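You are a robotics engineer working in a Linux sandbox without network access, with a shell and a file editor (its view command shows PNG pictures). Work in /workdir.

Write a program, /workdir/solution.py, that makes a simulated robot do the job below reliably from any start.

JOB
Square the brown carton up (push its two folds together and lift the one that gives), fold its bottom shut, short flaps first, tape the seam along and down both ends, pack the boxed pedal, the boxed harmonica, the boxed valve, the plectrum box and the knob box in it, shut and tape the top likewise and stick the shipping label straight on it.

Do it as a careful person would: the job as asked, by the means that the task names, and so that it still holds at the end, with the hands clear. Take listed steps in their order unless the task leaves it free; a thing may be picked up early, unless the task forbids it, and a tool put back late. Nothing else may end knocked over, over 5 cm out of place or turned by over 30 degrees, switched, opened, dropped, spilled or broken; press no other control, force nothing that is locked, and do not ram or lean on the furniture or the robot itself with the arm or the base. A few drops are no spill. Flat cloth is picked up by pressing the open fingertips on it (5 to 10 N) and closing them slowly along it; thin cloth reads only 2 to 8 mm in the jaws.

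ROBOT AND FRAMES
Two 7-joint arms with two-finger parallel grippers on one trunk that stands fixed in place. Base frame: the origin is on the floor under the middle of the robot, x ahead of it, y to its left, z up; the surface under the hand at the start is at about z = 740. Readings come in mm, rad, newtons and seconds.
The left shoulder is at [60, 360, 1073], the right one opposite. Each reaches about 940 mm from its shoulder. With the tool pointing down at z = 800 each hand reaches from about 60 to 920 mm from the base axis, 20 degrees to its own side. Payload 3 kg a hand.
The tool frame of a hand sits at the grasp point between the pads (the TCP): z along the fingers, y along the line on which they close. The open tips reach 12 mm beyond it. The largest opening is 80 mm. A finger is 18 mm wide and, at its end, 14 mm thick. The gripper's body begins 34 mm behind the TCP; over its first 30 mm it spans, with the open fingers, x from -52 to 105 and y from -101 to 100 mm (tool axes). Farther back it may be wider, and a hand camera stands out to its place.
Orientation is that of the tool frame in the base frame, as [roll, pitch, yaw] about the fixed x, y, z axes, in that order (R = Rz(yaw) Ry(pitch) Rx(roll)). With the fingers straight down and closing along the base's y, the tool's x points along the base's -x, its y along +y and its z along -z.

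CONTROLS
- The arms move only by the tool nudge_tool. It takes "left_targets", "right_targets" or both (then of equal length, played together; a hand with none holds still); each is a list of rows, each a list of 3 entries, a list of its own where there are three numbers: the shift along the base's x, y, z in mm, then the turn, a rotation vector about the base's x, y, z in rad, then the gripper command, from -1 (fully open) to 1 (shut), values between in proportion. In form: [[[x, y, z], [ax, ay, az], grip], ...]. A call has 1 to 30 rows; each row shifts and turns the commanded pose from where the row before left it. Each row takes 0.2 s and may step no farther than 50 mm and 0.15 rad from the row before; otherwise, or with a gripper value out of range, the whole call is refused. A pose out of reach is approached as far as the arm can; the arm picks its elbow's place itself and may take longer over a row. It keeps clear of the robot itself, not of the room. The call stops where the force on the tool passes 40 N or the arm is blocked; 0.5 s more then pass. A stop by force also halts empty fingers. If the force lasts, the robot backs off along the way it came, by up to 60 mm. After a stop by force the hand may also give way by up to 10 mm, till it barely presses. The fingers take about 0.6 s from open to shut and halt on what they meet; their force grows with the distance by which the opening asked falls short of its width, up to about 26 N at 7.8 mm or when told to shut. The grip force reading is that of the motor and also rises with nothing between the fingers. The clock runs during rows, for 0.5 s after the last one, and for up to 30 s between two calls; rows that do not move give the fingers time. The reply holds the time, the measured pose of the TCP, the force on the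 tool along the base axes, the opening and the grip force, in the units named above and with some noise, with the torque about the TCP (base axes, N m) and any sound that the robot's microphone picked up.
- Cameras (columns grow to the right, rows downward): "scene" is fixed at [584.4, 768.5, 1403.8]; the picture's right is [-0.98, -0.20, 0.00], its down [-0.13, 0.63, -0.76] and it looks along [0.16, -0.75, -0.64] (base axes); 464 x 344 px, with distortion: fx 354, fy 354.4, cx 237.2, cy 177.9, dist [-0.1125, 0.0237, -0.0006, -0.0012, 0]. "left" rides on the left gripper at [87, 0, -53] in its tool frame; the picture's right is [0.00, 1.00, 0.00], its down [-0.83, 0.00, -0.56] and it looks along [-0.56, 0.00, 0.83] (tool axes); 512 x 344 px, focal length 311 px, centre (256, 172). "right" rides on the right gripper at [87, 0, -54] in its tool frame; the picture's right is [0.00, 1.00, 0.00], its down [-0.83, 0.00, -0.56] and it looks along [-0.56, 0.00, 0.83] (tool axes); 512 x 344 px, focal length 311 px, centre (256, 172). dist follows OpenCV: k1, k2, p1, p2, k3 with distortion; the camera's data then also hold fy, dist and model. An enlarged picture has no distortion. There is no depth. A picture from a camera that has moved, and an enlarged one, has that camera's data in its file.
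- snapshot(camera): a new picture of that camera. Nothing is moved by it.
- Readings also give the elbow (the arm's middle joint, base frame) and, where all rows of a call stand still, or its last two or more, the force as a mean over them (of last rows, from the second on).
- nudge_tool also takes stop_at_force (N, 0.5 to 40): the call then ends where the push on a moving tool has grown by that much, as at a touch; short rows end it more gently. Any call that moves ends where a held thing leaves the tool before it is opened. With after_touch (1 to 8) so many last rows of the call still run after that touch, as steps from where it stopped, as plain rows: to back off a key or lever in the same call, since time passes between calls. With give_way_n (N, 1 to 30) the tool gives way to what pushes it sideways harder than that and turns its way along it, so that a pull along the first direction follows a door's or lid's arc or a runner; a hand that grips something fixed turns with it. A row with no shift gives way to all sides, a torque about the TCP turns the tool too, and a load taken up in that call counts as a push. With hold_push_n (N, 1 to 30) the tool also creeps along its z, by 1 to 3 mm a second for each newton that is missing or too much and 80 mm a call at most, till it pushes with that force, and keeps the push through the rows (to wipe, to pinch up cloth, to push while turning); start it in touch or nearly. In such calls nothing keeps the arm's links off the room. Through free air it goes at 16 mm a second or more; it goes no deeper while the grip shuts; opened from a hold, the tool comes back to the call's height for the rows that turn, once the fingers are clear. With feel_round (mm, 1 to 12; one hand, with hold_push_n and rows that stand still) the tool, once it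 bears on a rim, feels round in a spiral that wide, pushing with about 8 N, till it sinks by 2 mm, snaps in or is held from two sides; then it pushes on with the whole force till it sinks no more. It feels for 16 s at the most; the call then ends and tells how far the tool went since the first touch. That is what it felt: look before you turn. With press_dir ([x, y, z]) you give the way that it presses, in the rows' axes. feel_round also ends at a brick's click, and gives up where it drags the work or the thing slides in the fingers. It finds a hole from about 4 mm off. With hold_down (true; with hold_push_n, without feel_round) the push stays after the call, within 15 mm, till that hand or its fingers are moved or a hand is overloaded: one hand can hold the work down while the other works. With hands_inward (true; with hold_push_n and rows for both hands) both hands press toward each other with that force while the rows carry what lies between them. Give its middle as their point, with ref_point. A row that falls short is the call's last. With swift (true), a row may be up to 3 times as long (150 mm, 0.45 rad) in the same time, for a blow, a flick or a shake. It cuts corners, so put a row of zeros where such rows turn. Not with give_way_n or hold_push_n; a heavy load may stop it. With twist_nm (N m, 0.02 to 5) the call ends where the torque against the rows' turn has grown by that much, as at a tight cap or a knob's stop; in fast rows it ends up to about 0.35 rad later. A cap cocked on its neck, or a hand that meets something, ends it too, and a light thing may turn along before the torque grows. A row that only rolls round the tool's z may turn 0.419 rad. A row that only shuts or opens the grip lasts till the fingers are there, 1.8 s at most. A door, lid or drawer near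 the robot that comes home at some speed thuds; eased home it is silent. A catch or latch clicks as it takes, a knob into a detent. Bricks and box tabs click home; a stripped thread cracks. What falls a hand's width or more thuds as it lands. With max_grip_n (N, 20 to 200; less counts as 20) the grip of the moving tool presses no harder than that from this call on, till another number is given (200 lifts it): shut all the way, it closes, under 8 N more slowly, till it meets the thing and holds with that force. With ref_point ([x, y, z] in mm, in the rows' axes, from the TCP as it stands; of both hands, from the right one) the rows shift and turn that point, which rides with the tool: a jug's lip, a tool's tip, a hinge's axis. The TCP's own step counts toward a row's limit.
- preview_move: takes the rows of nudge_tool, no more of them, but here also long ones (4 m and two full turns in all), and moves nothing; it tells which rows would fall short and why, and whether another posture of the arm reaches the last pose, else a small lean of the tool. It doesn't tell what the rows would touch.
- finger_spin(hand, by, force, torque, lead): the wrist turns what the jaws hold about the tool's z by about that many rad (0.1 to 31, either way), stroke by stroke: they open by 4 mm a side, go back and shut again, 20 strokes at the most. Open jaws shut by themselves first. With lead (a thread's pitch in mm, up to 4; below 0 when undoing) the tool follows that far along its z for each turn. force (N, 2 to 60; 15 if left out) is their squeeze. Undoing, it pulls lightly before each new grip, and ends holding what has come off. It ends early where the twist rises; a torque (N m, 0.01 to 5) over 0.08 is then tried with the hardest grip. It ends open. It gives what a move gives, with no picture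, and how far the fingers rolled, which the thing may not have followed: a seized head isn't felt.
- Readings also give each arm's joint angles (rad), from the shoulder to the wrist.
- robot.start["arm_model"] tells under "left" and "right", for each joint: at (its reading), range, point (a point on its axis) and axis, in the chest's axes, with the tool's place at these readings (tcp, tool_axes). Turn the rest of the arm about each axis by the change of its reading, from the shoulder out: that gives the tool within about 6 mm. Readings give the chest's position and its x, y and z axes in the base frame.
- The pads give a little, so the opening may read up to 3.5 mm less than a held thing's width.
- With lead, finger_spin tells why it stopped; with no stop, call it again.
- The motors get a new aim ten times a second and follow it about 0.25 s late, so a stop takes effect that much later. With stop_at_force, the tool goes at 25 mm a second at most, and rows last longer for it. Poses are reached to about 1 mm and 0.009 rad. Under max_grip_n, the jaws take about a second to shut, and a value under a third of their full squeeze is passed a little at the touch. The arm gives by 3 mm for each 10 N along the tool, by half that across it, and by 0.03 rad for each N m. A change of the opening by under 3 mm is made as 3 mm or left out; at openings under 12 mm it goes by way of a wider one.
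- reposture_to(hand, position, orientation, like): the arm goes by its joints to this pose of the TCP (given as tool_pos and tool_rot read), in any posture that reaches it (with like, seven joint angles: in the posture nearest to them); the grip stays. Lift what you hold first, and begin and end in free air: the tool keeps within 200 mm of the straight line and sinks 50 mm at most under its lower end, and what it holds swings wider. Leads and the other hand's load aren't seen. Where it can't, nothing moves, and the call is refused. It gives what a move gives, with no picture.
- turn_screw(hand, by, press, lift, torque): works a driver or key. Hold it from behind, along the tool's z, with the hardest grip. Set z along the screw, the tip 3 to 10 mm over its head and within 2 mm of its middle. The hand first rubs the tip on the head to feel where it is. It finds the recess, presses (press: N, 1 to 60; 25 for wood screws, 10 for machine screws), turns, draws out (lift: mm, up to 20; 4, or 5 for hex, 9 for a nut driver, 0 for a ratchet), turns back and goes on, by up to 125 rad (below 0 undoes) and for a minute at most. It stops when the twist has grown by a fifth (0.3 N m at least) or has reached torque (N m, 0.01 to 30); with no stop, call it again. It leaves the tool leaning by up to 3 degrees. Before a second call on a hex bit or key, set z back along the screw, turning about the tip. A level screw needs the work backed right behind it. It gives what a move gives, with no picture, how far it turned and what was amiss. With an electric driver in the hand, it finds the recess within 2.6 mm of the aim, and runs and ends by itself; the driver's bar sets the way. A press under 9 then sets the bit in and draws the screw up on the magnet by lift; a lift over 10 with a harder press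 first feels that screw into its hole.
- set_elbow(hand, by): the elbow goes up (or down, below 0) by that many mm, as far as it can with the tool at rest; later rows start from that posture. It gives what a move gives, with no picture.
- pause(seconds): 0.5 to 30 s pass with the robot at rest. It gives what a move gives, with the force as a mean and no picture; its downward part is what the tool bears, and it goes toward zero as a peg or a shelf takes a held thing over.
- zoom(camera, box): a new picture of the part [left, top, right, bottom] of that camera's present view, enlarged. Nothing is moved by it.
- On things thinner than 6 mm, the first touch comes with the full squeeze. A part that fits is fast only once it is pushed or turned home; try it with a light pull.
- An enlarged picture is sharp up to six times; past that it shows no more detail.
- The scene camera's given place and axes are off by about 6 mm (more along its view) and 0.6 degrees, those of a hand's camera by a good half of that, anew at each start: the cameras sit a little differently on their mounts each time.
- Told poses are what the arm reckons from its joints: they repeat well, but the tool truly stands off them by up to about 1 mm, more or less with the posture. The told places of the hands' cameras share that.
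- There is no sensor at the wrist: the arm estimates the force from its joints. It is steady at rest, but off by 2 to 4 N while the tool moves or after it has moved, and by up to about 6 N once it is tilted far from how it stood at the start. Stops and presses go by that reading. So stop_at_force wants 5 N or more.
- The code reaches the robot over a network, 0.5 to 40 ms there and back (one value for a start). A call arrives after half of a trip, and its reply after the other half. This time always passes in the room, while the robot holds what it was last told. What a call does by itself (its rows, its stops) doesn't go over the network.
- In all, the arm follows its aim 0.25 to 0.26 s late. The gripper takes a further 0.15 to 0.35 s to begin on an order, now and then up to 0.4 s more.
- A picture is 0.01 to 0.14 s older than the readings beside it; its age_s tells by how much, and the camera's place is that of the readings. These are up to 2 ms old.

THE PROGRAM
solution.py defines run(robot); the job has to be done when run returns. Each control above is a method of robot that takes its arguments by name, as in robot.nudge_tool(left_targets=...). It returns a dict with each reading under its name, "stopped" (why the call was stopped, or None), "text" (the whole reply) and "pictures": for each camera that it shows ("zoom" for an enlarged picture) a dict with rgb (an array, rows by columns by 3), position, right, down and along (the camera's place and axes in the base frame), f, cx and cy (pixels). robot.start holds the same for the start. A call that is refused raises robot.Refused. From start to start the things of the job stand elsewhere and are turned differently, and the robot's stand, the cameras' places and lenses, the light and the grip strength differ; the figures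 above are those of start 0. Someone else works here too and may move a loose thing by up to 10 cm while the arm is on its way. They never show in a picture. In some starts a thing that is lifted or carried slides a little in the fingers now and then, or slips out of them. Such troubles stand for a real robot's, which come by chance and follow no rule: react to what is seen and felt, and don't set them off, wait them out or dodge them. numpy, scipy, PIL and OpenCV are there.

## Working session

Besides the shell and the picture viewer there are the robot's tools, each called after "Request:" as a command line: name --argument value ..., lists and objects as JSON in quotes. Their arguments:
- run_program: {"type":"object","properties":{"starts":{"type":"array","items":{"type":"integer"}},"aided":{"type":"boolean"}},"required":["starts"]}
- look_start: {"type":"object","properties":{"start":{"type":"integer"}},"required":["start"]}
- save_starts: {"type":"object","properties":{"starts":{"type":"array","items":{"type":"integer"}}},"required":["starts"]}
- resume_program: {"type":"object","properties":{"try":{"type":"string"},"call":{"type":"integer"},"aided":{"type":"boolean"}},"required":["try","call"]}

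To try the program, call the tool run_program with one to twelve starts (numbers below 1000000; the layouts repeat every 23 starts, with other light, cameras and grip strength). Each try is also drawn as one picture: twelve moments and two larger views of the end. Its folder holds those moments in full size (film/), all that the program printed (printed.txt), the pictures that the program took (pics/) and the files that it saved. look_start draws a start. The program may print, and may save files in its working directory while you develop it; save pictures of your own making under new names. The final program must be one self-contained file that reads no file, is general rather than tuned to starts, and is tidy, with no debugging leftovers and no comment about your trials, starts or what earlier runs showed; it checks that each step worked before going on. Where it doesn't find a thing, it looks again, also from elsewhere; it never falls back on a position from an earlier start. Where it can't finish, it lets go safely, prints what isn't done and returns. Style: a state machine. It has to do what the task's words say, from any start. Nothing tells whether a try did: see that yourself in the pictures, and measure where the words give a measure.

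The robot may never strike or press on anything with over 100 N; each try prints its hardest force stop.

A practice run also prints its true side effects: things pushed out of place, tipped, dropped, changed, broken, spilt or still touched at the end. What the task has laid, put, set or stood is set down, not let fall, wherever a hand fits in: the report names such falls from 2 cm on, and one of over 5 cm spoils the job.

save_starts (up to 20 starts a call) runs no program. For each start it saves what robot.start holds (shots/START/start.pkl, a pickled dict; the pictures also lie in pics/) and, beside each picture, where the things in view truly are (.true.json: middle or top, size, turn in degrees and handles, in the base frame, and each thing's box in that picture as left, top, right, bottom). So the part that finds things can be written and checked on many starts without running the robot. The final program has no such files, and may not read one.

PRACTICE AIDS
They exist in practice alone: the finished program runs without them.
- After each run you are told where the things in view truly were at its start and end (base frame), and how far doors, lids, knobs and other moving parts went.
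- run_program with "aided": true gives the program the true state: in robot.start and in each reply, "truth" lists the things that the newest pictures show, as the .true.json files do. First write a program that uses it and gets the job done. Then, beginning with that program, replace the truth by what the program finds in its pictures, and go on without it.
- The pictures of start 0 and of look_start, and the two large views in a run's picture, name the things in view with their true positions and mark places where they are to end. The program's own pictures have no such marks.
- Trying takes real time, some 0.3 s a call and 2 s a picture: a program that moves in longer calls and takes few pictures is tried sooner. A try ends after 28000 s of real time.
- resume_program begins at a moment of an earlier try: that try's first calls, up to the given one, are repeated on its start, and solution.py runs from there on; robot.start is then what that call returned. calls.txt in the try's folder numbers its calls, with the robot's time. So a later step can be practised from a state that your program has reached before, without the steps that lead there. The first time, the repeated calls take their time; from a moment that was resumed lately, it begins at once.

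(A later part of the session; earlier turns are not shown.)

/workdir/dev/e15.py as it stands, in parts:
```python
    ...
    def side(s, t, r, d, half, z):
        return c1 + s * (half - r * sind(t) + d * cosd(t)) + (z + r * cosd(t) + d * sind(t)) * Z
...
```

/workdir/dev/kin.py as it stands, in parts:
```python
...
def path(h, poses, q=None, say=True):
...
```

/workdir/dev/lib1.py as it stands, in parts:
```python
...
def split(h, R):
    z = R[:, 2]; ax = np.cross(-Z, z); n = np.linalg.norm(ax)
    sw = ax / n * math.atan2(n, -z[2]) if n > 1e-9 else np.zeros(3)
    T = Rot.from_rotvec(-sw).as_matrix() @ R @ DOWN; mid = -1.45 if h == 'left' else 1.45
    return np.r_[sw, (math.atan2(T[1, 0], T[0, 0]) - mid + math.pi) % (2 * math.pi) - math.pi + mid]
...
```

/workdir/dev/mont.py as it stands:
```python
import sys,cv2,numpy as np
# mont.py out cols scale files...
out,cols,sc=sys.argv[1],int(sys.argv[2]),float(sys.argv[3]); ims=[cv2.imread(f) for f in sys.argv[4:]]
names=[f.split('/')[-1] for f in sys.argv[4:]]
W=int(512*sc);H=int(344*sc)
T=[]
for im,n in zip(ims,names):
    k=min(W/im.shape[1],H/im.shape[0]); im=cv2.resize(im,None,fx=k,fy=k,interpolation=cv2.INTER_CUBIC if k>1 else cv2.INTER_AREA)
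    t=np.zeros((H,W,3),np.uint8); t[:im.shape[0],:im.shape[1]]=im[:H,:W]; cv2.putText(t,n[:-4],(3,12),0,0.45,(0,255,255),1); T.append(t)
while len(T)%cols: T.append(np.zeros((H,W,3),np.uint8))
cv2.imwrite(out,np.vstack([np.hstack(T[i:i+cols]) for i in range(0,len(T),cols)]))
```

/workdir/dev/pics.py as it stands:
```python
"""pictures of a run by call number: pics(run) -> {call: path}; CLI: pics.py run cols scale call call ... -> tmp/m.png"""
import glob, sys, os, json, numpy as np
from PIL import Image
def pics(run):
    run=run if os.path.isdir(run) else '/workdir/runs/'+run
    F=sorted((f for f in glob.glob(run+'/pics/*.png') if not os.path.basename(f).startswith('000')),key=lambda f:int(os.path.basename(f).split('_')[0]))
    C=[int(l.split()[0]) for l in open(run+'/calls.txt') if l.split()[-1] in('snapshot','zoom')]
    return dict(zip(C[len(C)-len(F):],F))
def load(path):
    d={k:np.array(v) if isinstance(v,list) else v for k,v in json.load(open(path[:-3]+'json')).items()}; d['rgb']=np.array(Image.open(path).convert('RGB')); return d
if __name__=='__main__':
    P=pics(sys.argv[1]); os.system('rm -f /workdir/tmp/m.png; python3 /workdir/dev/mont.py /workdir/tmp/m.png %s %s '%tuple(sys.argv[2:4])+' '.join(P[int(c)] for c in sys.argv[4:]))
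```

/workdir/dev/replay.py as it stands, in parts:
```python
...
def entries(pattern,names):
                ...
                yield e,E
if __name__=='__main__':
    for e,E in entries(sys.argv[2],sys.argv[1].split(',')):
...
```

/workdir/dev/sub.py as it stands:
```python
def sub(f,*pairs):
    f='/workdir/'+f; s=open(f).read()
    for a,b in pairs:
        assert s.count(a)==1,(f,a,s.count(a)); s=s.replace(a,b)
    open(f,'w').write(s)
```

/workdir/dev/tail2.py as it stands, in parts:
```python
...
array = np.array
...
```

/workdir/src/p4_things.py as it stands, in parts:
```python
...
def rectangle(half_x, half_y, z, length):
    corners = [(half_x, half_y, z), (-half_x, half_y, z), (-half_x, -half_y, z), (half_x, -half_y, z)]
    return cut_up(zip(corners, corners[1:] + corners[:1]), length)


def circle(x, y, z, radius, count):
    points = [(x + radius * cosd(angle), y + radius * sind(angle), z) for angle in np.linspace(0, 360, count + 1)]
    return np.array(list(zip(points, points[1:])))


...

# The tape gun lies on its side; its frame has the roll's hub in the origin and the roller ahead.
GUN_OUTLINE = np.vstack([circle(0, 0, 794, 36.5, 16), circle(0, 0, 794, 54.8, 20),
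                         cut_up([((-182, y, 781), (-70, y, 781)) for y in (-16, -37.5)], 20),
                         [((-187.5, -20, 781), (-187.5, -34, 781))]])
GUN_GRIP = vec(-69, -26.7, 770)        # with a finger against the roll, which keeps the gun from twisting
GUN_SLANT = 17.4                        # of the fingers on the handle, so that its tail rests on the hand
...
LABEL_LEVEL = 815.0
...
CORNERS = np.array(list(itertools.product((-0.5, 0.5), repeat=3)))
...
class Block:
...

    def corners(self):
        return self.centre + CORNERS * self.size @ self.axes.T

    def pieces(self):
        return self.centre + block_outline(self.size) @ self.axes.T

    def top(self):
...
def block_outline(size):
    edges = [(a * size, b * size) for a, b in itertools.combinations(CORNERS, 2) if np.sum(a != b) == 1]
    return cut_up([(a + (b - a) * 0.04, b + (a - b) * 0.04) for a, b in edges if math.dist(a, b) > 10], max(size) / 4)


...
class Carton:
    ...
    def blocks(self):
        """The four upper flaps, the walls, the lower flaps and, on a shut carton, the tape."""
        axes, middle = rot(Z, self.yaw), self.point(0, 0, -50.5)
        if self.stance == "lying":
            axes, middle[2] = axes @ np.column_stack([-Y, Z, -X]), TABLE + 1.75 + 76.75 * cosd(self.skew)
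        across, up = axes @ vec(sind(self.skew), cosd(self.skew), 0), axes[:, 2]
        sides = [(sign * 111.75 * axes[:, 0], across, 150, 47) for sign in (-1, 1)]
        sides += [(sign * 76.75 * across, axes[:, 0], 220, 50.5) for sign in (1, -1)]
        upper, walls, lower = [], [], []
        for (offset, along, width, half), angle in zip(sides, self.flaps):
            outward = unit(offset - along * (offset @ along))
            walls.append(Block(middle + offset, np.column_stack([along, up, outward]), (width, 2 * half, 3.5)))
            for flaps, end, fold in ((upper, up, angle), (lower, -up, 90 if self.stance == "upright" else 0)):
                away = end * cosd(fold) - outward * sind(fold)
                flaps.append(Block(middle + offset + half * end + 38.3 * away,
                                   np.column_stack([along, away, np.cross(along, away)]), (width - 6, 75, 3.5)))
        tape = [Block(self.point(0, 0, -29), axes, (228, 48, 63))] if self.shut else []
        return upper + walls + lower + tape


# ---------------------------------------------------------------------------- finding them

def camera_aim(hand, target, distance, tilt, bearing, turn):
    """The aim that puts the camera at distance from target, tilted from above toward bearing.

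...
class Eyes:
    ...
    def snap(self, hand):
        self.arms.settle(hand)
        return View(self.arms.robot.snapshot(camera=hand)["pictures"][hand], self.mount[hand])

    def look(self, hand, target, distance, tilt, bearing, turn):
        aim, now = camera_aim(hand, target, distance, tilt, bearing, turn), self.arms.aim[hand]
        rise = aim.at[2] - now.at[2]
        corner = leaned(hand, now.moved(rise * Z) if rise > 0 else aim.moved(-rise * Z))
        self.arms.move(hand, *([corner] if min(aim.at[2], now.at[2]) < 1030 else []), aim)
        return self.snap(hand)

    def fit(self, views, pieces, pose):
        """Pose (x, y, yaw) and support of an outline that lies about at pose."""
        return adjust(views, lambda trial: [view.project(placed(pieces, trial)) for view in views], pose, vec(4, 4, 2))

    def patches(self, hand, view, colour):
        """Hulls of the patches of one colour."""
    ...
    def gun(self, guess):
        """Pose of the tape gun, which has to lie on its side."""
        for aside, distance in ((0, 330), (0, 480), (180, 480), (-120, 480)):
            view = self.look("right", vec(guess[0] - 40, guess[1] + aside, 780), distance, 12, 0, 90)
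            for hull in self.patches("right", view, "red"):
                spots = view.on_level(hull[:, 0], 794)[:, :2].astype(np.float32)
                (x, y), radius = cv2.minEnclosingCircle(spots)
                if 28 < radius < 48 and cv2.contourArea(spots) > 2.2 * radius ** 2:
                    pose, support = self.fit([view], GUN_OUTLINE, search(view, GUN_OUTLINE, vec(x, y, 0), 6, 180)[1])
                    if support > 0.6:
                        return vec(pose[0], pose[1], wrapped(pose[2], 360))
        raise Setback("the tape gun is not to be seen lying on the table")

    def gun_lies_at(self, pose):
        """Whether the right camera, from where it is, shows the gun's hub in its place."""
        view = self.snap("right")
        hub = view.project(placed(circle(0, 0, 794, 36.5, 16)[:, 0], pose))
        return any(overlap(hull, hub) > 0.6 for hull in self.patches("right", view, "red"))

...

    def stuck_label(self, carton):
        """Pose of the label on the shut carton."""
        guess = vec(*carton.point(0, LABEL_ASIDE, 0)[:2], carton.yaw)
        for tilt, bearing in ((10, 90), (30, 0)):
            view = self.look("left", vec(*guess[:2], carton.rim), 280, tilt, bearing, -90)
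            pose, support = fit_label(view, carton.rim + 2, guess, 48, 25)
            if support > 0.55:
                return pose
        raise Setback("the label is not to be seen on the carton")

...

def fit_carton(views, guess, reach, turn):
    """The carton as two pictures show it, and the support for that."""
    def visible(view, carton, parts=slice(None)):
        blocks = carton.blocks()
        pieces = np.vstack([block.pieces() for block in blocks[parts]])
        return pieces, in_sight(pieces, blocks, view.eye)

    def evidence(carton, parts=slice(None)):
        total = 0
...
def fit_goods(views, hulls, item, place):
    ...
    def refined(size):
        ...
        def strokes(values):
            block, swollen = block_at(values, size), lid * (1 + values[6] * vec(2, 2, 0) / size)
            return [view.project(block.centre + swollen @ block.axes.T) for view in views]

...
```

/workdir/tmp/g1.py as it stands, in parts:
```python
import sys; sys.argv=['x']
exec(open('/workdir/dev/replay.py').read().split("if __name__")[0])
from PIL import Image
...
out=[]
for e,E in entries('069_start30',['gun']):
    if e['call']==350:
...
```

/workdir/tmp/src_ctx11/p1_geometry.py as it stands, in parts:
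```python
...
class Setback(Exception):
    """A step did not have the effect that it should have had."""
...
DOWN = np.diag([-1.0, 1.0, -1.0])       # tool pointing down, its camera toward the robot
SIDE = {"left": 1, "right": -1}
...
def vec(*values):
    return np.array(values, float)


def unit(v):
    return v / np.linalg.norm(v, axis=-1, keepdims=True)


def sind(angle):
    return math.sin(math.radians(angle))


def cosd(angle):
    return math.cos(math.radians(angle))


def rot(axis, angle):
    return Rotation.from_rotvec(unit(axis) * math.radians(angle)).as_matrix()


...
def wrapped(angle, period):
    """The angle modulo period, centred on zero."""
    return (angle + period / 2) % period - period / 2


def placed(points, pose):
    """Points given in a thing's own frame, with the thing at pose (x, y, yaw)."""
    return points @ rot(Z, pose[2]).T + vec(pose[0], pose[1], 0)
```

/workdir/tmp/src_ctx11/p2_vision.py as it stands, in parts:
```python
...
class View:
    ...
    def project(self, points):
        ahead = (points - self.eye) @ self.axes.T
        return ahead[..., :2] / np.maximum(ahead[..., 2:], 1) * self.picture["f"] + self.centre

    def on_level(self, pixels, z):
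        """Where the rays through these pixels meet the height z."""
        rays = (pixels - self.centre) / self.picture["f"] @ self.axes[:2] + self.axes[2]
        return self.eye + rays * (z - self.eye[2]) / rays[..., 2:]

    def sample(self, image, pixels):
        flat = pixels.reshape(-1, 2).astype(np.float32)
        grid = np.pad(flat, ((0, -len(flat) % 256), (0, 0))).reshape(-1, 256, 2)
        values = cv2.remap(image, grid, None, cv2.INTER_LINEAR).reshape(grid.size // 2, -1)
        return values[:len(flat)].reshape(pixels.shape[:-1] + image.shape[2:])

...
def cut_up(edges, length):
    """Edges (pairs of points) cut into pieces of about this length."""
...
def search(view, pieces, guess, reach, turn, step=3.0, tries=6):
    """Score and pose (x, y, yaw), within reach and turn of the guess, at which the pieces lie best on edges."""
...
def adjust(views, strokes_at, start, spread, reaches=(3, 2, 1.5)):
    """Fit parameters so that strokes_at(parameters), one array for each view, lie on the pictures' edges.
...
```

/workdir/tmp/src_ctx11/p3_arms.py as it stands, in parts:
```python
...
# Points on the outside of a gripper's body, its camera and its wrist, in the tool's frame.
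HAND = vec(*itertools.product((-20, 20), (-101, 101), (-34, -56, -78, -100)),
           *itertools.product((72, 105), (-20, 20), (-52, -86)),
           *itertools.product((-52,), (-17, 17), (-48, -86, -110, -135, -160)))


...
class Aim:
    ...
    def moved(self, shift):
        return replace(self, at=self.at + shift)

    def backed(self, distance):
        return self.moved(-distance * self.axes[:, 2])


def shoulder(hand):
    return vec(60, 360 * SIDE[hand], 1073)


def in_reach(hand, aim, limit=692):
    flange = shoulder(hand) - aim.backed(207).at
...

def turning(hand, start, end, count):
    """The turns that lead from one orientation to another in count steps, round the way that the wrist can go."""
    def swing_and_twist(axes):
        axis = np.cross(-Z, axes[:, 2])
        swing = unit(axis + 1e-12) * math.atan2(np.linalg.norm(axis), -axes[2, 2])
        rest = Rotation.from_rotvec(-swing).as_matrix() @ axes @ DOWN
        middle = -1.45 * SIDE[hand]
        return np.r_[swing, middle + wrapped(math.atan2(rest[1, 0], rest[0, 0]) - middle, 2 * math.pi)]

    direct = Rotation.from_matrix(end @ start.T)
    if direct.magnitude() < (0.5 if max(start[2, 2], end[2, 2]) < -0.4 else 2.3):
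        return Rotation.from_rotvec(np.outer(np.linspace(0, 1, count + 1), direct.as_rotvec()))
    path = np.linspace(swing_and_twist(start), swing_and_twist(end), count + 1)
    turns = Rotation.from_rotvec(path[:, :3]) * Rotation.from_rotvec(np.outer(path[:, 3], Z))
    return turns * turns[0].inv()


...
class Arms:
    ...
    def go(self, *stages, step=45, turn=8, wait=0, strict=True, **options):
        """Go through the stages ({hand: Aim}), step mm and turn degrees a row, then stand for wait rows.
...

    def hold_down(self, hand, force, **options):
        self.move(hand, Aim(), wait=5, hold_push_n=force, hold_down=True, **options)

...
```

```bash
cd /workdir && cat dev/dry.py
```

```text
"""dry run of src/ on layouts: python3 dev/dry.py 0 3 12"""
import os, sys, pickle, glob, builtins
sys.path.insert(0,'/workdir/dev'); import kin
for f in sorted(glob.glob('/workdir/src/p*.py')): exec(compile(open(f).read(),f,'exec'))
L=pickle.load(open('/workdir/dev/layouts.pkl','rb'))
class Fake:
    class Refused(Exception): pass
    def __init__(s, st, T, edge):
        s.start=st; s.q={h:np.array(st[h+'_joint angles']) for h in SIDE}; s.n=s.t=s.pics=0; s.T=T; s.edge=edge; s.state=''; s.worst={}
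        s.cmd={h:kin.fk(h,s.q[h])[:2] for h in SIDE}; s.open={h:80 for h in SIDE}; s.width={h:0 for h in SIDE}; s.gone=set()
    def rep(s, stopped=None):
        s.n+=1; r=dict(time_s=s.t,stopped=stopped,text='heard: snap'); d=abs(s.cmd['left'][0][1]-s.cmd['right'][0][1])/2
        for h in SIDE:
            p,R=s.cmd[h]; f=max(0,(135 if s.state=='stand' else 100)-d)*SIDE[h]*(s.state in('stand','turn_upright'))
            r.update({h+'_tool_pos':p.tolist(),h+'_tool_rot':Rotation.from_matrix(R).as_euler('xyz').tolist(),h+'_force':[0,f,0],h+'_opening':max(s.open[h],s.width[h]) if s.open[h]<1 else s.open[h],h+'_joint angles':s.q[h].round(2).tolist()})
        return r
    def flag(s,k,bad,msg):
        fr=sys._getframe(2)
        while fr and (not fr.f_code.co_filename.endswith(('p5_job.py','p4_things.py')) or fr.f_code.co_name in('look','snap')): fr=fr.f_back
        k=(s.state,k)
        if bad>0 and bad>s.worst.get(k,(0,))[0]: s.worst[k]=(bad,'%s:%d %s'%(fr.f_code.co_name,fr.f_lineno,msg))
    def boxes(s):
        B=[('table',vec(s.edge+400,0,700),0,(800,3000,80)),*[('poster',vec(s.edge+475+.57*k,215+s.sy,750+k),0,(100,430,20)) for k in range(0,260,20)],('Lbench',vec(s.edge+225+300,450+s.sy+300,678),0,(600,600,400)),('Rbench',vec(s.edge+350-400,-566+s.sy-300,671),0,(800,600,400))]
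        for n,t in s.T.items():
            if n in s.gone: continue
            if 'box' in n or n in('goods board','label feeder'): B.append((n,vec(*t['centre']),t['yaw'],t['size']))
        if 'gun' not in s.gone:
            g=s.gun; B+=[('roll',placed(vec(0,0,767),g),g[2]+a,(108,40,54)) for a in(0,45,90,135)]+[('handle',placed(vec(-120,-27,769),g),g[2],(135,22,32)),('nose',placed(vec(70,-45,767),g),g[2],(100,55,54))]
        return B
    def nudge_tool(s,left_targets=None,right_targets=None,**kw):
        B=s.boxes()
        for i in range(len(left_targets or right_targets)):
            for h,rows in(('left',left_targets),('right',right_targets)):
                if not rows: continue
                d,rv,g=rows[i]; assert np.linalg.norm(d)<=50 and np.linalg.norm(rv)<=.15,(s.state,d,rv)
                p,R=s.cmd[h]; s.cmd[h]=(p+d,Rotation.from_rotvec(rv).as_matrix()@R); s.open[h]=40*(1-g)
                s.q[h],e,a=kin.ik(h,*s.cmd[h],s.q[h]); pt=kin.fk(h,s.q[h])[3]; sw=np.linalg.norm(pt[4]-pt[0])
                lo,hi=np.array(kin._M[h]['range']).T; m=np.minimum(s.q[h]-lo,hi-s.q[h])
                s.flag(h,max(e-1,a-1,(sw-705)/5,(.05-m.min())*20),'%s %s err %.0f/%.0f SW %.0f j%d %.2f'%(h[0],s.cmd[h][0].round(),e,a,sw,m.argmin()+1,m.min()))
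            c={h:kin.cloud(h,s.q[h],s.open[h]) for h in SIDE}
            if math.dist(s.cmd['left'][0],s.cmd['right'][0])<450:
                g=kin.gap(c['left'],c['right']); w=kin.which(c['left'],c['right']) if g<42 else ''; s.flag('gap',(9 if set(w.split('/'))<={'body','finger'} else 42)-g,'hands %.0f %s'%(g,w))
            if 'gun' in s.gone:
                c['gun']=kin.gun_cloud(*s.cmd['right']); g=kin.gap(c['left'],c['gun']); s.flag('gungap',15-g,'left-gun %.0f'%g)
            for h,(P,r) in c.items():
                if (P[:,2]-r).min()>900 and P[:,0].max()<s.edge+370: continue
                if h!='gun': k=np.r_[np.arange(len(kin._BODY)),np.arange(len(P)-21,len(P))]; P,r=P[k],r[k]
                for n,cen,yaw,size in B:
                    if h=='gun' and n=='table': continue
                    d=np.abs((P-cen)@rot(Z,yaw))-vec(*size)/2; d=(np.linalg.norm(np.maximum(d,0),axis=1)+np.minimum(d.max(1),0)-r); s.flag(h+n,(20 if 'bench' in n else 3)-d.min(),'%s-%s %.0f'%(h,n,d.min()))
        s.t+=.5+.2*len(left_targets or right_targets)
        if s.state in os.environ.get('Q','').split(): print(s.state,*['%s %s %s'%(h[0],s.cmd[h][0].round(),s.q[h].round(1)) for h,rows in(('left',left_targets),('right',right_targets)) if rows])
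        if s.state==os.environ.get('END'): sys.exit()
        return s.rep('as was asked' if 'stop_at_force' in kw and s.state in('align','overbend') else None)
    def reposture_to(s,hand,position,orientation,like=None):
        s.cmd[hand]=(np.array(position),Rotation.from_euler('xyz',orientation).as_matrix()); s.q[hand],e,a=kin.ik(hand,*s.cmd[hand],like,it=100); s.rp=getattr(s,'rp',0)+1; return s.rep()
    def pause(s,seconds): s.t+=seconds; return s.rep()
class Done(Exception): pass
class Stub(Eyes):
    def snap(s,hand): s.arms.robot.pics+=1
    def look(s,*a):
        Eyes.look(s,*a); s.left-=1
        if s.left==0: raise Done
    def upto(s,n,name,*a):
        s.left=n
        try: getattr(Eyes,name)(s,*a)
        except Done: pass
        s.left=-1
    def flat(s,guess):
        s.upto(1,'flat',guess); r=s.arms.robot; c=r.T['brown carton']
        return (guess if getattr(r,'aligned',0) else vec(*placed(vec(0,-75,0),(*c['centre'][:2],c['yaw']+90))[:2],c['yaw']+90))
    def calibrate(s,hand,flat): s.upto(3,'calibrate',hand,flat); return flat
    def board(s,flat): s.upto(1,'board',flat); g=s.arms.robot.T['goods board']; return vec(*g['centre'][:2],wrapped(g['yaw']+90,180)),vec(s.arms.robot.edge,440+s.arms.robot.sy,0)
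    def gun(s,guess): s.upto(1,'gun',guess); return s.arms.robot.gun
    def label(s,guess,d): s.upto(1,'label',guess,d); g=s.arms.robot.T['shipping label']; return vec(*g['centre'][:2],g['yaw']+90)
    def gun_lies_at(s,pose): s.arms.robot.width['right']=21.8; return True
    def lies_at(s,item,block): s.arms.robot.width['left']=sys._getframe(1).f_locals['width']; return True
    def carton(s,guess): s.upto(2,'carton',guess); s.arms.robot.width['left']=3; return guess
    def stuck_label(s,c): s.upto(1,'stuck_label',c); return vec(*c.point(0,36,0)[:2],c.yaw)
    def tape_cover(s,c): s.upto(2,'tape_cover',c); return 1,1,1
    def goods(s,item,places):
        r=s.arms.robot; g=r.T[item.name]; b=r.put[item.name] if item.name in r.gone else Block(vec(*g['centre']),rot(Z,g['yaw']),item.size)
        s.upto(1,'goods',item,places); Eyes.look(s,'left',b.centre,230 if b.centre[2]<775 else 260,18,90,-90); return b
class J(Job):
    def feel(s,aim_at,values,normal,force):
        v=8.8 if normal[2]>.9 else -112 if force==7 else 119; s.arms.move('right',aim_at(values[0]),aim_at(v)); s.arms.robot.n+=6; return v
    def grasp_gun(s,grip): Job.grasp_gun(s,grip); s.arms.robot.gone.add('gun')
    def release_gun(s,grip): Job.release_gun(s,grip); r=s.arms.robot; r.gone.discard('gun'); r.gun=s.gun
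    def stow(s):
        item,block,grip,w=s.held; r=s.arms.robot; r.gone.add(item.name); (n,l),bed,_=s.resting_place(item,(w,block.size[0]+block.size[1]-w,block.size[2]))
        r.put[item.name]=Block(s.carton.point(n,l,bed+item.size[2]/2-s.carton.rim),rot(Z,s.carton.yaw+90*(w==item.size[1])),item.size); r.log.append('%d,%d'%(n,l)); return Job.stow(s)
for a in sys.argv[1:]:
    i=int(a); T=dict(L[i]); st=pickle.load(open(f'/workdir/shots/{i}/start.pkl','rb')); lab=T['shipping label']
    T.setdefault('red tape gun',dict(centre=[700,lab['centre'][1]+165],yaw=0)); v=T['boxed valve']; p=T['boxed pedal']; d=unit(vec(*v['centre'][:2])-p['centre'][:2])
    T.setdefault('goods board',dict(centre=[*(vec(*p['centre'][:2])+110*d),744],yaw=v['yaw'],size=[170,310,9]))
    T['label feeder']=dict(centre=placed(vec(26,0,777.5),(*lab['centre'][:2],lab['yaw']+90)),yaw=lab['yaw'],size=[120,118,75])
    edge=560 if max(T['brown carton']['centre'][0],T['red tape gun']['centre'][0])>738 else 510
    r=Fake(st,T,edge); g=T['red tape gun']; r.gun=vec(*placed(vec(35,11,0),(*g['centre'][:2],g['yaw']))[:2],g['yaw']); r.put={}; r.log=[]; r.sy=[0,-1,-1,0,2,0,-1,-1,0,2,0,1,-2,-1,0,0,-2,-1,0,1,-1,-2,0][i]*50
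    j=J(r); j.eyes=Stub(j.arms); state=j.survey; k=0
    while state and k<70:
        r.state=state.__name__; k+=1; r.log+=[r.state] if r.state in('align',) else []; g0=r.gun; state=state()
        if r.state=='align': r.aligned=1
        if r.gun is not g0 and r.state=='tidy_gun': r.log.append('shift%s'%(r.gun-g0).round())
    print('==',i,'edge',edge,'calls',r.n,'pics',r.pics,'t %.0f'%r.t,'rep',getattr(r,'rp',0),'flat',j.flat.round(),*r.log,j.to_do or '')
    for (s_,k_),(b,m) in r.worst.items(): print('   ',s_,m)
```

```bash
cd /workdir && grep -h " tape:" runs/069_start27/trace.txt | cut -c1-150 | sed -n 1,60p | awk '{$2="";print}' | grep " r\[" | head -50; python3 - <<'E'
import glob,re,sys
sys.path.insert(0,'dev'); import kin, numpy as np
for f in sorted(glob.glob('runs/069*/trace.txt')):
    L=[l for l in open(f) if re.search(r' (tape:(578|583|589|591)) nud r',l)]
    out=[]
    for l in L:
        q=np.array(re.search(r'q\[([^\]]*)\]',l).group(1).split(),float); e=kin.fk('right',q)[3][3]
        out.append('%s:%.0f/%.1f'%(l.split()[2][5:],e[2],q[4]))
    print(f[9:16],*out)
E
```

```text
246  tape:578 nud r[ 705 -112 939] F[ 0 -1 -4] o21.8 g31 q[-0.39 0.67 0.76 1.78 0.22 0.71 0.8 ] stopped in row 12 (left hand): the force on
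289  tape:578 nud r[ 809 14 1024] F[-3 0 -4] o21.8 g32 q[-0.25 1.08 0.96 1.26 0.65 0.64 1.21]
297  tape:580 nud r[ 779 17 1095] F[ 0 0 -2] o22.7 g31 q[-0.34 0.92 1.04 1.42 0.68 0.6 1.25]
298  tape:581 nud r[ 799 15 1120] F[-2 0 -3] o21.8 g31 q[-0.25 0.94 0.95 1.23 0.65 0.77 1.52]
308  tape:584 nud r[ 730 24 1108] F[-2 1 6] o21.8 g31 q[-0.44 0.82 1.12 1.61 0.78 0.56 1.3 ]
310  tape:586 pau l[605 40 964] F[ 1 0 -1] o59.8 g0 q[ 0.04 0.34 0.52 2.02 -0.41 0.67 0.72] r[ 730 24 1108] F[-3 2 6] o21.8 g30 q[-0.44
313  tape:590 nud r[ 553 45 1088] F[-3 0 4] o22.4 g31 q[-0.73 1.26 1.73 2.26 0.91 -0.32 0.38]
314  tape:590 nud r[ 479 52 1055] F[-1 0 4] o22.7 g31 q[-0.71 1.15 1.46 2.56 -0.16 -0.58 1.09]
315  tape:590 pau l[689 92 934] F[-4 -1 22] o0.0 g24 q[-0.46 0.75 0.87 1.78 0.16 0.72 -1.57] r[ 479 52 1055] F[-1 -1 4] o22.7 g31 q[-0.71
361  tape:578 nud r[ 705 -113 936] F[-1 -2 -5] o21.8 g31 q[-0.27 0.62 0.63 1.77 0.34 0.73 0.71] stopped in row 12 (left hand): the force on
404  tape:578 nud r[ 812 19 1024] F[-1 0 -4] o21.8 g31 q[-0.18 1.04 0.84 1.21 0.78 0.71 1.17]
411  tape:580 nud r[ 785 21 1094] F[ 3 0 -3] o22.6 g31 q[-0.26 0.88 0.92 1.36 0.8 0.67 1.19]
412  tape:581 nud r[ 803 20 1120] F[-3 0 -2] o21.8 g31 q[-0.17 0.91 0.83 1.17 0.74 0.83 1.49]
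423  tape:584 nud r[ 732 26 1108] F[-1 1 7] o21.8 g31 q[-0.35 0.74 0.98 1.58 0.94 0.65 1.22]
425  tape:586 pau l[606 39 963] F[ 2 0 -2] o60.0 g0 q[ 0.06 0.34 0.51 2.01 -0.41 0.68 0.73] r[ 732 27 1108] F[-1 1 7] o21.8 g31 q[-0.35
428  tape:590 nud r[ 556 44 1090] F[-2 0 4] o22.1 g31 q[-0.77 0.74 1.58 2.12 1.79 0.17 -0.16]
429  tape:590 nud r[ 414 58 1028] F[-3 0 2] o22.4 g31 q[-0.98 0.34 1.73 2.53 2.57 0.72 -1.13]
430  tape:592 nud r[367 64 983] F[-2 0 -3] o21.8 g31 q[-0.78 0.11 1.61 2.67 2.73 1.02 -1.28]
448  tape:594 nud r[388 61 916] F[-10 2 -2] o21.8 g32 q[-0.36 0.52 1.04 2.58 2.59 1.03 -1.57]
449  tape:597 nud r[397 60 998] F[-2 -1 -4] o21.8 g30 q[-0.83 0.44 1.61 2.51 2.53 0.59 -0.79]
450  tape:597 nud r[369 63 999] F[-2 0 -3] o21.8 g31 q[-0.9 0.43 1.71 2.57 2.62 0.6 -0.84]
451  tape:599 nud r[353 64 999] F[-1 0 -3] o21.8 g31 q[-0.93 0.43 1.76 2.59 2.66 0.61 -0.87]
454  tape:603 rep l[ 500 420 1080] F[1 0 0] o79.7 g0 q[-0.05 -0.32 -0.08 2.39 -0.03 1.06 -0.12] r[354 64 999] F[-2 1 -3] o21.8 g31 q[-0.92
455  tape:604 nud r[ 403 60 1126] F[-2 0 -4] o21.8 g31 q[-1.06 0.65 2. 2.34 2.54 0.14 -0.67]
804  tape:578 nud r[805 19 950] F[-2 1 -4] o21.8 g31 q[-0.29 1.27 1.07 1.29 0.48 0.53 1.18]
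813  tape:580 nud r[ 774 22 1020] F[ 3 0 -3] o22.6 g31 q[-0.4 1.12 1.16 1.49 0.5 0.44 1.22]
814  tape:581 nud r[ 795 20 1046] F[-3 0 -4] o21.8 g31 q[-0.31 1.09 1.07 1.32 0.51 0.63 1.47]
826  tape:584 nud r[ 727 29 1032] F[-1 0 7] o21.8 g32 q[-0.48 1.05 1.22 1.67 0.57 0.39 1.29]
828  tape:586 pau l[601 47 892] F[0 0 0] o60.0 g0 q[ 0.28 0.42 0.25 2.07 -0.37 0.5 0.68] r[ 728 29 1032] F[-1 0 8] o21.8 g31 q[-0.48
831  tape:590 nud r[ 553 53 1014] F[-2 0 2] o22.2 g31 q[-0.68 1.39 1.54 2.33 0.39 -0.39 0.7 ]
832  tape:590 nud r[504 59 994] F[-1 0 4] o22.4 g31 q[-0.64 1.36 1.38 2.47 -0.08 -0.58 0.91]
833  tape:590 pau l[687 98 860] F[-5 1 23] o0.0 g22 q[-0.44 0.9 0.83 1.77 0.07 0.65 -1.6 ] r[504 59 994] F[-1 0 4] o22.4 g31 q[-0.64
start23 578:1191/0.8 578:1186/1.0
start24 578:1235/1.0 578:1224/1.0 578:1186/1.1
start27 578:1284/0.2 578:1180/0.7 578:1291/0.3 578:1185/0.8 578:1129/0.5 578:1162/0.9
start29 578:1251/1.3 578:1237/1.3 578:1194/1.0 578:1182/1.0
start30 578:1228/1.0 578:1216/1.0 578:1257/0.7
start33 578:1213/0.9 578:1183/1.0
start35 578:1225/0.9 578:1159/0.7
start36 578:1211/1.0 578:1174/0.9
start37 578:1311/0.6 578:1306/-0.5 578:1213/1.0
start39 578:1242/1.2 578:1211/1.2
start42 578:1188/0.8 578:1181/1.0
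start44 578:1244/1.2 578:1204/1.2
```

```bash
cd /workdir && grep -h "press_label" runs/069_start27/trace.txt | cut -c1-260 | head; grep -A3 "press_label" runs/069_start27/log.txt | cut -c1-200; grep -h "press_label:78[0-9]" runs/069_start{23,24,29}/trace.txt | cut -c1-160; for f in runs/06[89]*/log.txt; do grep -A1 "fold_long" $f | grep "see carton" | awk '{split($3,a,","); printf "%s/%s ", a[6],a[7]}'; echo -n " | "; done
```

```text
993 2098s press_label:778 nud l[ 667   66 1034] F[ 0 -2  1] o80.0 g0 q[ 0.37  0.59  0.26  1.32 -0.5   1.52 -0.87] 
994 2099s press_label:778 nud l[ 666   66 1034] F[ 0 -1  1] o80.0 g0 q[ 0.36  0.59  0.26  1.33 -0.49  1.51 -0.87] 
996 2101s press_label:782 nud l[708  92 937] F[ 1 -1 -2] o0.0 g24 q[ 0.02  0.62  0.42  1.59 -0.13  0.93 -1.25] 
997 2108s press_label:783 nud l[704  52 864] F[ 1 -1 -2] o0.0 g24 q[ 0.11  0.77  0.38  1.55 -0.18  0.83 -1.18] 
998 2114s press_label:783 nud l[662  75 869] F[ 1 -2 -1] o0.0 g24 q[ 0.05  0.63  0.41  1.79 -0.16  0.73 -1.19] 
999 2120s press_label:783 nud l[620 101 868] F[ 2  0 -2] o0.0 g25 q[-0.02  0.51  0.44  2.   -0.13  0.64 -1.22] 
1000 2123s press_label:783 nud l[616  61 859] F[2 0 0] o10.0 g0 q[ 0.06  0.56  0.43  1.94 -0.16  0.64 -1.14] stopped in row 12 (left hand): the force on the tool passed its limit at 40 N (the readings are from
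[992] 2095s press_label
     see stuck_label  662,77,-6.2  #995 x1
SETBACK [1000] press_label: stopped in row 12 (left hand): the force on the tool passed its limit at 40 N (the readings are from after the stop); the commanded pose is now the measured one
710 1542s press_label:782 nud l[718  34 938] F[0 2 3] o0.0 g30 q[ 0.07  0.75  0.49  1.41 -0.23  1.01 -1.13] 
711 1548s press_label:783 nud l[713  -5 869] F[0 3 0] o0.0 g30 q[ 0.16  0.89  0.45  1.35 -0.27  0.92 -1.08] 
712 1555s press_label:783 nud l[672  19 869] F[0 4 1] o0.0 g30 q[ 0.08  0.74  0.48  1.63 -0.26  0.8  -1.07] 
713 1562s press_label:783 nud l[630  43 870] F[2 2 0] o0.0 g30 q[ 0.02  0.61  0.5   1.86 -0.23  0.7  -1.07] 
714 1565s press_label:783 nud l[626   3 870] F[-2  3  1] o0.0 g30 q[ 0.09  0.65  0.5   1.79 -0.25  0.72 -1.01] 
715 1568s press_label:784 nud l[ 670   10 1035] F[1 3 3] o79.4 g0 q[ 0.4   0.76  0.36  1.06 -0.56  1.65 -0.83] 
716 1569s press_label:784 nud l[ 670   10 1035] F[1 3 3] o79.4 g0 q[ 0.4   0.76  0.36  1.06 -0.56  1.65 -0.83] 
686 1505s press_label:782 nud l[705  29 937] F[1 1 2] o0.0 g24 q[ 0.07  0.72  0.49  1.47 -0.23  0.98 -1.08] 
687 1511s press_label:783 nud l[702 -10 863] F[1 0 2] o0.0 g24 q[ 0.17  0.87  0.45  1.4  -0.27  0.89 -1.02] 
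688 1518s press_label:783 nud l[660   8 867] F[2 1 0] o0.0 g24 q[ 0.11  0.73  0.47  1.65 -0.26  0.78 -1.01] 
689 1524s press_label:783 nud l[617  31 868] F[0 1 0] o0.0 g23 q[ 0.05  0.6   0.5   1.88 -0.24  0.68 -1.01] 
690 1528s press_label:783 nud l[614  -4 868] F[ 0  1 -1] o0.0 g24 q[ 0.11  0.64  0.49  1.81 -0.25  0.71 -0.96] 
691 1530s press_label:784 nud l[ 665    1 1034] F[-2  0  3] o80.1 g0 q[ 0.42  0.77  0.36  1.05 -0.56  1.66 -0.82] 
692 1531s press_label:784 nud l[ 664    1 1034] F[-2  0  3] o80.1 g0 q[ 0.42  0.77  0.36  1.05 -0.56  1.66 -0.82] 
695 1500s press_label:782 nud l[707  20 937] F[ 0  0 -1] o0.0 g25 q[ 0.08  0.74  0.5   1.44 -0.24  0.99 -1.06] 
696 1506s press_label:783 nud l[704 -20 863] F[0 0 0] o0.0 g26 q[ 0.18  0.9   0.45  1.36 -0.28  0.91 -1.01] 
697 1513s press_label:783 nud l[661  -1 868] F[-1  0 -1] o0.0 g26 q[ 0.1   0.75  0.5   1.62 -0.29  0.8  -0.98] 
698 1519s press_label:783 nud l[619  22 868] F[ 0  1 -1] o0.0 g25 q[ 0.04  0.62  0.52  1.85 -0.26  0.7  -0.97] 
699 1523s press_label:783 nud l[616 -13 869] F[ 1 -1 -1] o0.0 g26 q[ 0.1   0.66  0.52  1.78 -0.28  0.72 -0.92] 
700 1525s press_label:784 nud l[ 666   -3 1034] F[ 0 -1  0] o79.8 g0 q[ 0.42  0.78  0.38  1.02 -0.57  1.67 -0.8 ] 
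701 1526s press_label:784 nud l[ 666   -2 1034] F[ 0 -2  0] o79.8 g0 q[ 0.42  0.78  0.38  1.02 -0.57  1.67 -0.8 ] 
47/45 47/30 48/44  | 45/43 44/43  | 48/46  | 38/45 44/45  | 45/42 45/42  | 47/42 46/46  | 46/43 46/45  | 47/46 46/45  | 49/45 47/43  | 46/47 47/46  | 48/44 47/44  | 44/44  | 45/43 46/46  | 47/43 47/45  | 47/46 46/43  | 46/45 46/43  | 48/35  | 45/46 43/45  | 48/43 33/48 45/48  | 46/45 48/45  | 47/44 46/43  | 43/43 44/45  | 44/47 46/46  | 45/47 46/44  | 
```

```bash
cd /workdir && python3 - <<'E'
import sys,re,glob; sys.path.insert(0,'dev')
from pics import *
L=[]
for r in sorted(glob.glob('runs/069*')):
    t=[l for l in open(r+'/log.txt') if 'stick_label' in l and l.startswith('[')]
    if not t: continue
    n=int(re.match(r'\[(\d+)',t[0]).group(1)); P=pics(r); c=max(k for k in P if k<=n); L.append(P[c])
os.system('python3 dev/mont.py tmp/m.png 4 0.6 '+' '.join(L))
E
```

```text
(no output)
```

View /workdir/tmp/m.png

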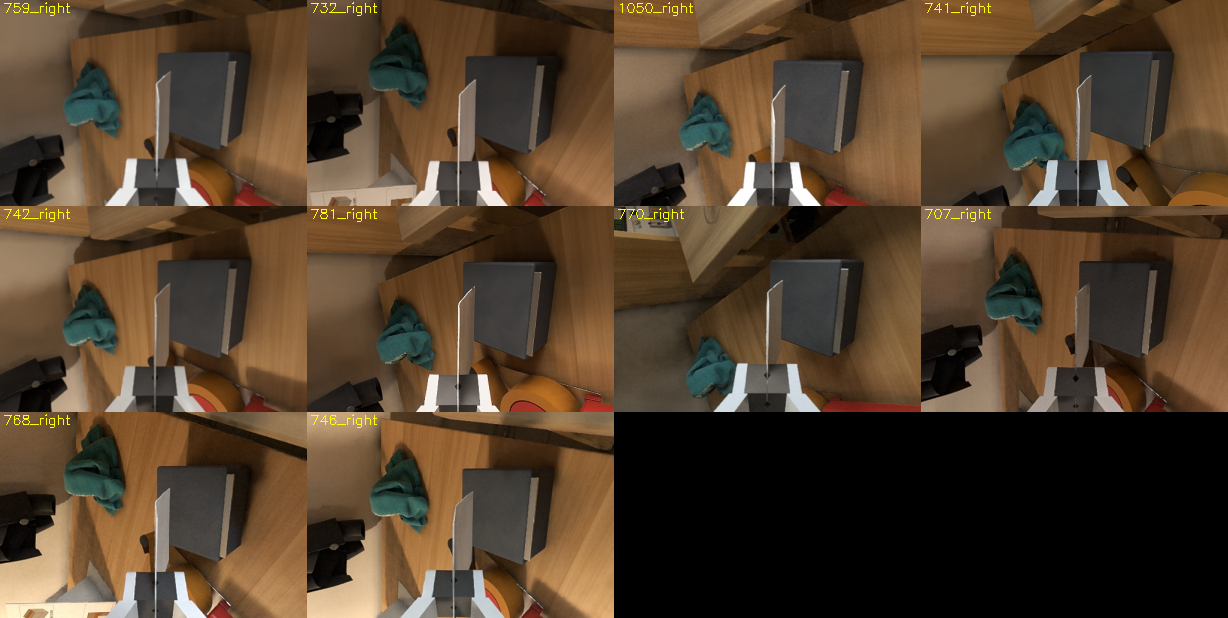

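```bash
cd /workdir && cp -r src src_069 && python3 - <<'E'
exec(open('dev/sub.py').read())
sub('src/p3_arms.py',
('''HAND = vec(*itertools.product((-20, 20), (-101, 101), (-34, -56, -78, -100)),
           *itertools.product((72, 105), (-20, 20), (-52, -86)),
           *itertools.product((-52,), (-17, 17), (-48, -86, -110, -135, -160)))
''','''HAND = vec(*itertools.product((-20, 20), np.linspace(-101, 101, 17), (-34, -56, -78, -100)),
           *itertools.product((72, 105), (-20, 20), (-52, -86)),
           *itertools.product((-52,), (-17, 17), (-48, -86, -110, -135, -160)))
WRIST = vec(*((45 * cosd(angle), 45 * sind(angle), z) for angle in range(0, 360, 45) for z in range(-290, -120, 40)))
MID_TWIST = 1.45        # rad; the wrists can twist equally far to both sides of it
'''),
('''def turning(hand, start, end, count):
    """The turns that lead from one orientation to another in count steps, round the way that the wrist can go."""
    def swing_and_twist(axes):
        axis = np.cross(-Z, axes[:, 2])
        swing = unit(axis + 1e-12) * math.atan2(np.linalg.norm(axis), -axes[2, 2])
        rest = Rotation.from_rotvec(-swing).as_matrix() @ axes @ DOWN
        middle = -1.45 * SIDE[hand]
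        return np.r_[swing, middle + wrapped(math.atan2(rest[1, 0], rest[0, 0]) - middle, 2 * math.pi)]

    direct''','''def swing_and_twist(hand, axes):
    """How an orientation is swung away from pointing down (a rotation vector) and twisted, in rad."""
    axis = np.cross(-Z, axes[:, 2])
    swing = unit(axis + 1e-12) * math.atan2(np.linalg.norm(axis), -axes[2, 2])
    rest = Rotation.from_rotvec(-swing).as_matrix() @ axes @ DOWN
    middle = -MID_TWIST * SIDE[hand]
    return np.r_[swing, middle + wrapped(math.atan2(rest[1, 0], rest[0, 0]) - middle, 2 * math.pi)]


def turning(hand, start, end, count):
    """The turns that lead from one orientation to another in count steps, round the way that the wrist can go."""
    direct'''),
('np.linspace(swing_and_twist(start), swing_and_twist(end), count + 1)','np.linspace(swing_and_twist(hand, start), swing_and_twist(hand, end), count + 1)'),
('''        return self.moved(-distance * self.axes[:, 2])
''','''        return self.moved(-distance * self.axes[:, 2])

    def outside(self):
        """Points on the outside of the hand, with its fingers and its wrist."""
        half = self.opening / 2
        fingers = vec(*itertools.product((-9, 9), (-half - 14, -half, half, half + 14), (12, -11)))
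        return self.at + np.vstack([HAND, WRIST, fingers]) @ self.axes.T
'''),
('''    def hold_down(self''','''    def raise_elbow(self, hand, height):
        self.reply = self.robot.set_elbow(hand=hand, by=float(height))

    def hold_down(self'''))

sub('src/p4_things.py',
('''# The tape gun lies on its side; its frame has the roll's hub in the origin and the roller ahead.
GUN_OUTLINE = np.vstack([circle(0, 0, 794, 36.5, 16), circle(0, 0, 794, 54.8, 20),
                         cut_up([((-182, y, 781), (-70, y, 781)) for y in (-16, -37.5)], 20),
                         [((-187.5, -20, 781), (-187.5, -34, 781))]])
''','''def gun_outline(up):
    """The edges of the tape gun that show from this direction.

    Its own frame has the middle of the roll in the origin, the roller ahead, the hub on top and the plate underneath.
    """
    def handle(sides, front):
        end = np.linspace(*(vec(-187.5, *side) for side in sides), 7)[[1, -2]]
        return np.vstack([cut_up([((-182, *side), (front, *side)) for side in sides], 20), [end]])

    if up[2] > 0.7:
        return np.vstack([circle(27, 36.5, 16), circle(27, 54.8, 20), handle([(-16, 14), (-37.5, 14)], -70)])
    if up[2] < -0.7:
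        plate = [(x, y, -27) for x, y in ((114, -58), (35, 11), (-75, 11), (-75, -45), (66, -60), (108, -70))]
        return np.vstack([cut_up(zip(plate, plate[1:]), 22), circle(-24, 36.5, 16)[1:7], circle(-24, 54.8, 20)[1:9],
                          handle([(-16, -10), (-37.5, -10)], -82)])
    rims, y = np.vstack([circle(z, 54.8, 20) for z in (-24, 24)]), -26.7 + 7 * np.sign(up[1])
    return np.vstack([rims[rims.mean(1) @ up > 10], handle([(y, -14), (y, 18)], -82)])


# How the gun can rest: its axes and the height of its roll's middle. It belongs on its plate.
GUN_RESTS = {"plate": (np.eye(3), 767), "hub": (rot(X, 180), 770),
             "roll": (rot(Y, -21.6) @ rot(X, -90), 795), "roller": (rot(Y, -6.6) @ rot(X, 90), 799)}
GUN_OUTLINE = gun_outline(Z) + 767 * Z
GUN_TAIL = vec(-189, -26.7, 2)
'''),
('''def circle(x, y, z, radius, count):
    points = [(x + radius * cosd(angle), y + radius * sind(angle), z) for angle''','''def circle(z, radius, count):
    points = [(radius * cosd(angle), radius * sind(angle), z) for angle'''),
('circle(0, 0, 794, 36.5, 16)[:, 0]','circle(794, 36.5, 16)[:, 0]'),
('''    def corners(self):
        return self.centre + CORNERS * self.size @ self.axes.T

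    def pieces(self):
        return self.centre + block_outline(self.size) @ self.axes.T
''','''    def placed(self, points):
        return self.centre + points @ self.axes.T

    def corners(self):
        return self.placed(CORNERS * self.size)

    def pieces(self):
        return self.placed(block_outline(self.size))

    def gap(self, points):
        """How far the nearest of the points stays outside."""
        return (np.abs((points - self.centre) @ self.axes) - vec(*self.size) / 2).max(-1).min()
'''),
('view.project(block.centre + swollen @ block.axes.T)','view.project(block.placed(swollen))'),
('''        return upper + walls + lower + tape
''','''        return upper + walls + lower + tape

    def bounds(self):
        turn = rot(Z, self.yaw)
        corners = np.vstack([block.corners() for block in self.blocks()]) @ turn
        return Block(turn @ (corners.min(0) + corners.max(0)) / 2, turn, tuple(np.ptp(corners, axis=0)))
'''),
('''        for aside, distance in ((0, 330), (0, 480), (180, 480), (-120, 480)):
            view = self.look("right", vec(guess[0] - 40, guess[1] + aside, 780), distance, 12, 0, 90)
''','''        for aside, distance in ((0, 330), (0, 480), (150, 480)):
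            view = self.look("right", vec(guess[0] - 40, guess[1] + aside, 780), distance, 12, 0, 90)
'''),
('"""Pose of the tape gun, which has to lie on its side."""','"""Pose of the tape gun, which has to lie on its plate."""'),
('''    def gun_lies_at(self, pose):''','''    def fallen_gun(self, place):
        """The block that the gun's roll fills, in the gun's axes, however it has come to rest around this place."""
        for aside in (60, -130, 250):
            first = self.look("right", vec(place[0] + 30, place[1] + aside, 780), 480, 12, 0, 90)
            rough = guess_gun(first, self.patches("right", first, "red"))
            if rough:
                middle = rough.placed(vec(-50, -15, 0))
                views = [self.look("right", middle, 380, tilt, -90, 90) for tilt in (0, 30)]
                guesses = [rough, *(guess_gun(view, self.patches("right", view, "red")) for view in views)]
                gun, support = max((fit_gun(views, guess) for guess in guesses if guess), key=lambda fit: fit[1])
                if support > 0.5:
                    return gun
        raise Setback("the tape gun is not to be seen on the table")

    def gun_lies_at(self, pose):'''),
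('''    def stuck_label(self, carton):''','''    def label_lies_at(self, pose):
        """Whether the right camera, from where it is, shows the white label on its dark feeder."""
        view = self.snap("right")
        spots = view.project(placed(rectangle(30, 20, LABEL_LEVEL, 5)[:, 0], pose))
        return np.median(view.sample(view.channels[..., 0], spots)) > np.median(view.channels[..., 0]) + 0.25

    def stuck_label(self, carton):'''),
('''def fit_carton(views''','''def guess_gun(view, hulls):
    """The gun as it best explains a picture, with one of these patches for its handle; None if none is long enough."""
    found = [(-np.inf, None)]
    for hull, (axes, height) in itertools.product(hulls, GUN_RESTS.values()):
        tail, pieces = axes @ GUN_TAIL + height * Z, gun_outline(axes[2]) @ axes.T + height * Z
        spots = view.on_level(hull[:, 0], tail[2] + 8)[:, :2].astype(np.float32)
        middle, sides, angle = cv2.minAreaRect(spots)
        if 60 < max(sides) < 260 and max(sides) > 1.7 * min(sides):
            for yaw in angle + 90 * (sides[0] < sides[1]) + vec(0, 180):
                x, y, _ = placed(-tail - max(sides) / 2 * X, (*middle, yaw))
                score, (x, y, yaw) = search(view, pieces, vec(x, y, yaw), 18, 10)
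                found.append((score, Block(vec(x, y, height), rot(Z, yaw) @ axes, (110, 110, 54))))
    return max(found, key=lambda entry: entry[0])[1]


def fit_gun(views, guess):
    """The gun as the pictures show it, tilted as it may be, and the support for that."""
    def gun_at(values):
        return replace(guess, centre=guess.centre + values[:3],
                       axes=Rotation.from_rotvec(values[3:], degrees=True).as_matrix() @ guess.axes)

    pieces = gun_outline(guess.axes[2])
    values, support = adjust(views, lambda trial: [view.project(gun_at(trial).placed(pieces)) for view in views],
                             np.zeros(6), vec(6, 6, 4, 4, 4, 3), (7, 5, 3, 2, 1.5))
    return gun_at(values), support


def fit_carton(views'''))
E
cat > tmp/g2.py <<'E'
import sys; A=sys.argv[1:]; sys.argv=['x']
exec(open('/workdir/dev/replay.py').read().split("if __name__")[0])
from PIL import Image
out=[]
for run,call in (('069_start30',350),('069_start37',374),('068_start9',228),('062_start7',588),('069_start37',225)):
  for e,E in entries(run,['gun']):
    if e['call']==call:
        V=[E.snap('right') for _ in range(min(3,len(E.files)))]
        t=time.process_time(); G=[guess_gun(v,E.patches('right',v,'red')) for v in V]; print(run,'%.1fs'%(time.process_time()-t))
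        for g in G:
            if g:
                f,s=fit_gun(V,g); print('  ',g.centre,g.axes[2],'->',f.centre,f.axes[2],round(s,2))
        F=[fit_gun(V,g) for g in G if g]
        for i in range(3):
            v=V[min(i,len(V)-1)]; im=v.picture['rgb'].copy()
            if F:
                g=max(F,key=lambda f:f[1])[0]
                for a,b in v.project(g.placed(gun_outline(g.axes[2]))): cv2.line(im,tuple(np.round(a).astype(int)),tuple(np.round(b).astype(int)),(0,255,0))
            out.append(im)
Image.fromarray(np.vstack([np.hstack(out[i:i+3]) for i in range(0,len(out),3)][:4])).save('/workdir/tmp/m.png')
E
python3 tmp/g2.py
```

```text
069_start30 7.8s
   [ 720.2 -255.   770. ] [ 0.  0. -1.] -> [ 719.6 -254.2  766.6] [ 0.  -0.1 -1. ] 0.73
   [ 719.  -255.6  770. ] [ 0.  0. -1.] -> [ 719.6 -254.2  766.5] [ 0.  -0.1 -1. ] 0.74
   [ 719.5 -255.   770. ] [ 0.  0. -1.] -> [ 719.6 -254.2  766.6] [ 0.  -0.1 -1. ] 0.74
069_start37 5.3s
   [ 930.9 -424.7  770. ] [ 0.  0. -1.] -> [ 938.8 -427.1  762.7] [-0. -0. -1.] 0.84
   [ 933.2 -424.7  770. ] [ 0.  0. -1.] -> [ 939.1 -427.2  762.4] [-0. -0. -1.] 0.84
   [1104.1 -233.2  799. ] [0.1 1.  0. ] -> [1105.5 -237.5  785.6] [-0.1  1.  -0.2] 0.7
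068_start9 5.8s
   [ 848.9 -141.7  770. ] [ 0.  0. -1.] -> [ 850.7 -140.1  765.5] [ 0.   0.1 -1. ] 0.75
   [ 848.7 -140.7  770. ] [ 0.  0. -1.] -> [ 850.7 -140.1  765.5] [ 0.   0.1 -1. ] 0.75
   [ 848.4 -138.   770. ] [ 0.  0. -1.] -> [ 850.4 -140.2  765.8] [ 0.   0.1 -1. ] 0.75
062_start7 1.9s
   [ 838.1 -241.4  795. ] [ 0.4 -0.9  0. ] -> [ 844.5 -239.5  793.3] [ 0.4 -0.9  0. ] 0.58
   [ 862.9 -261.2  799. ] [0.1 1.  0. ] -> [ 851.  -257.8  804. ] [0.1 1.  0.1] 0.41
069_start37 1.0s
   [ 704.6 -179.2  767. ] [0. 0. 1.] -> [ 705.2 -177.3  763. ] [-0. -0.  1.] 0.8
```

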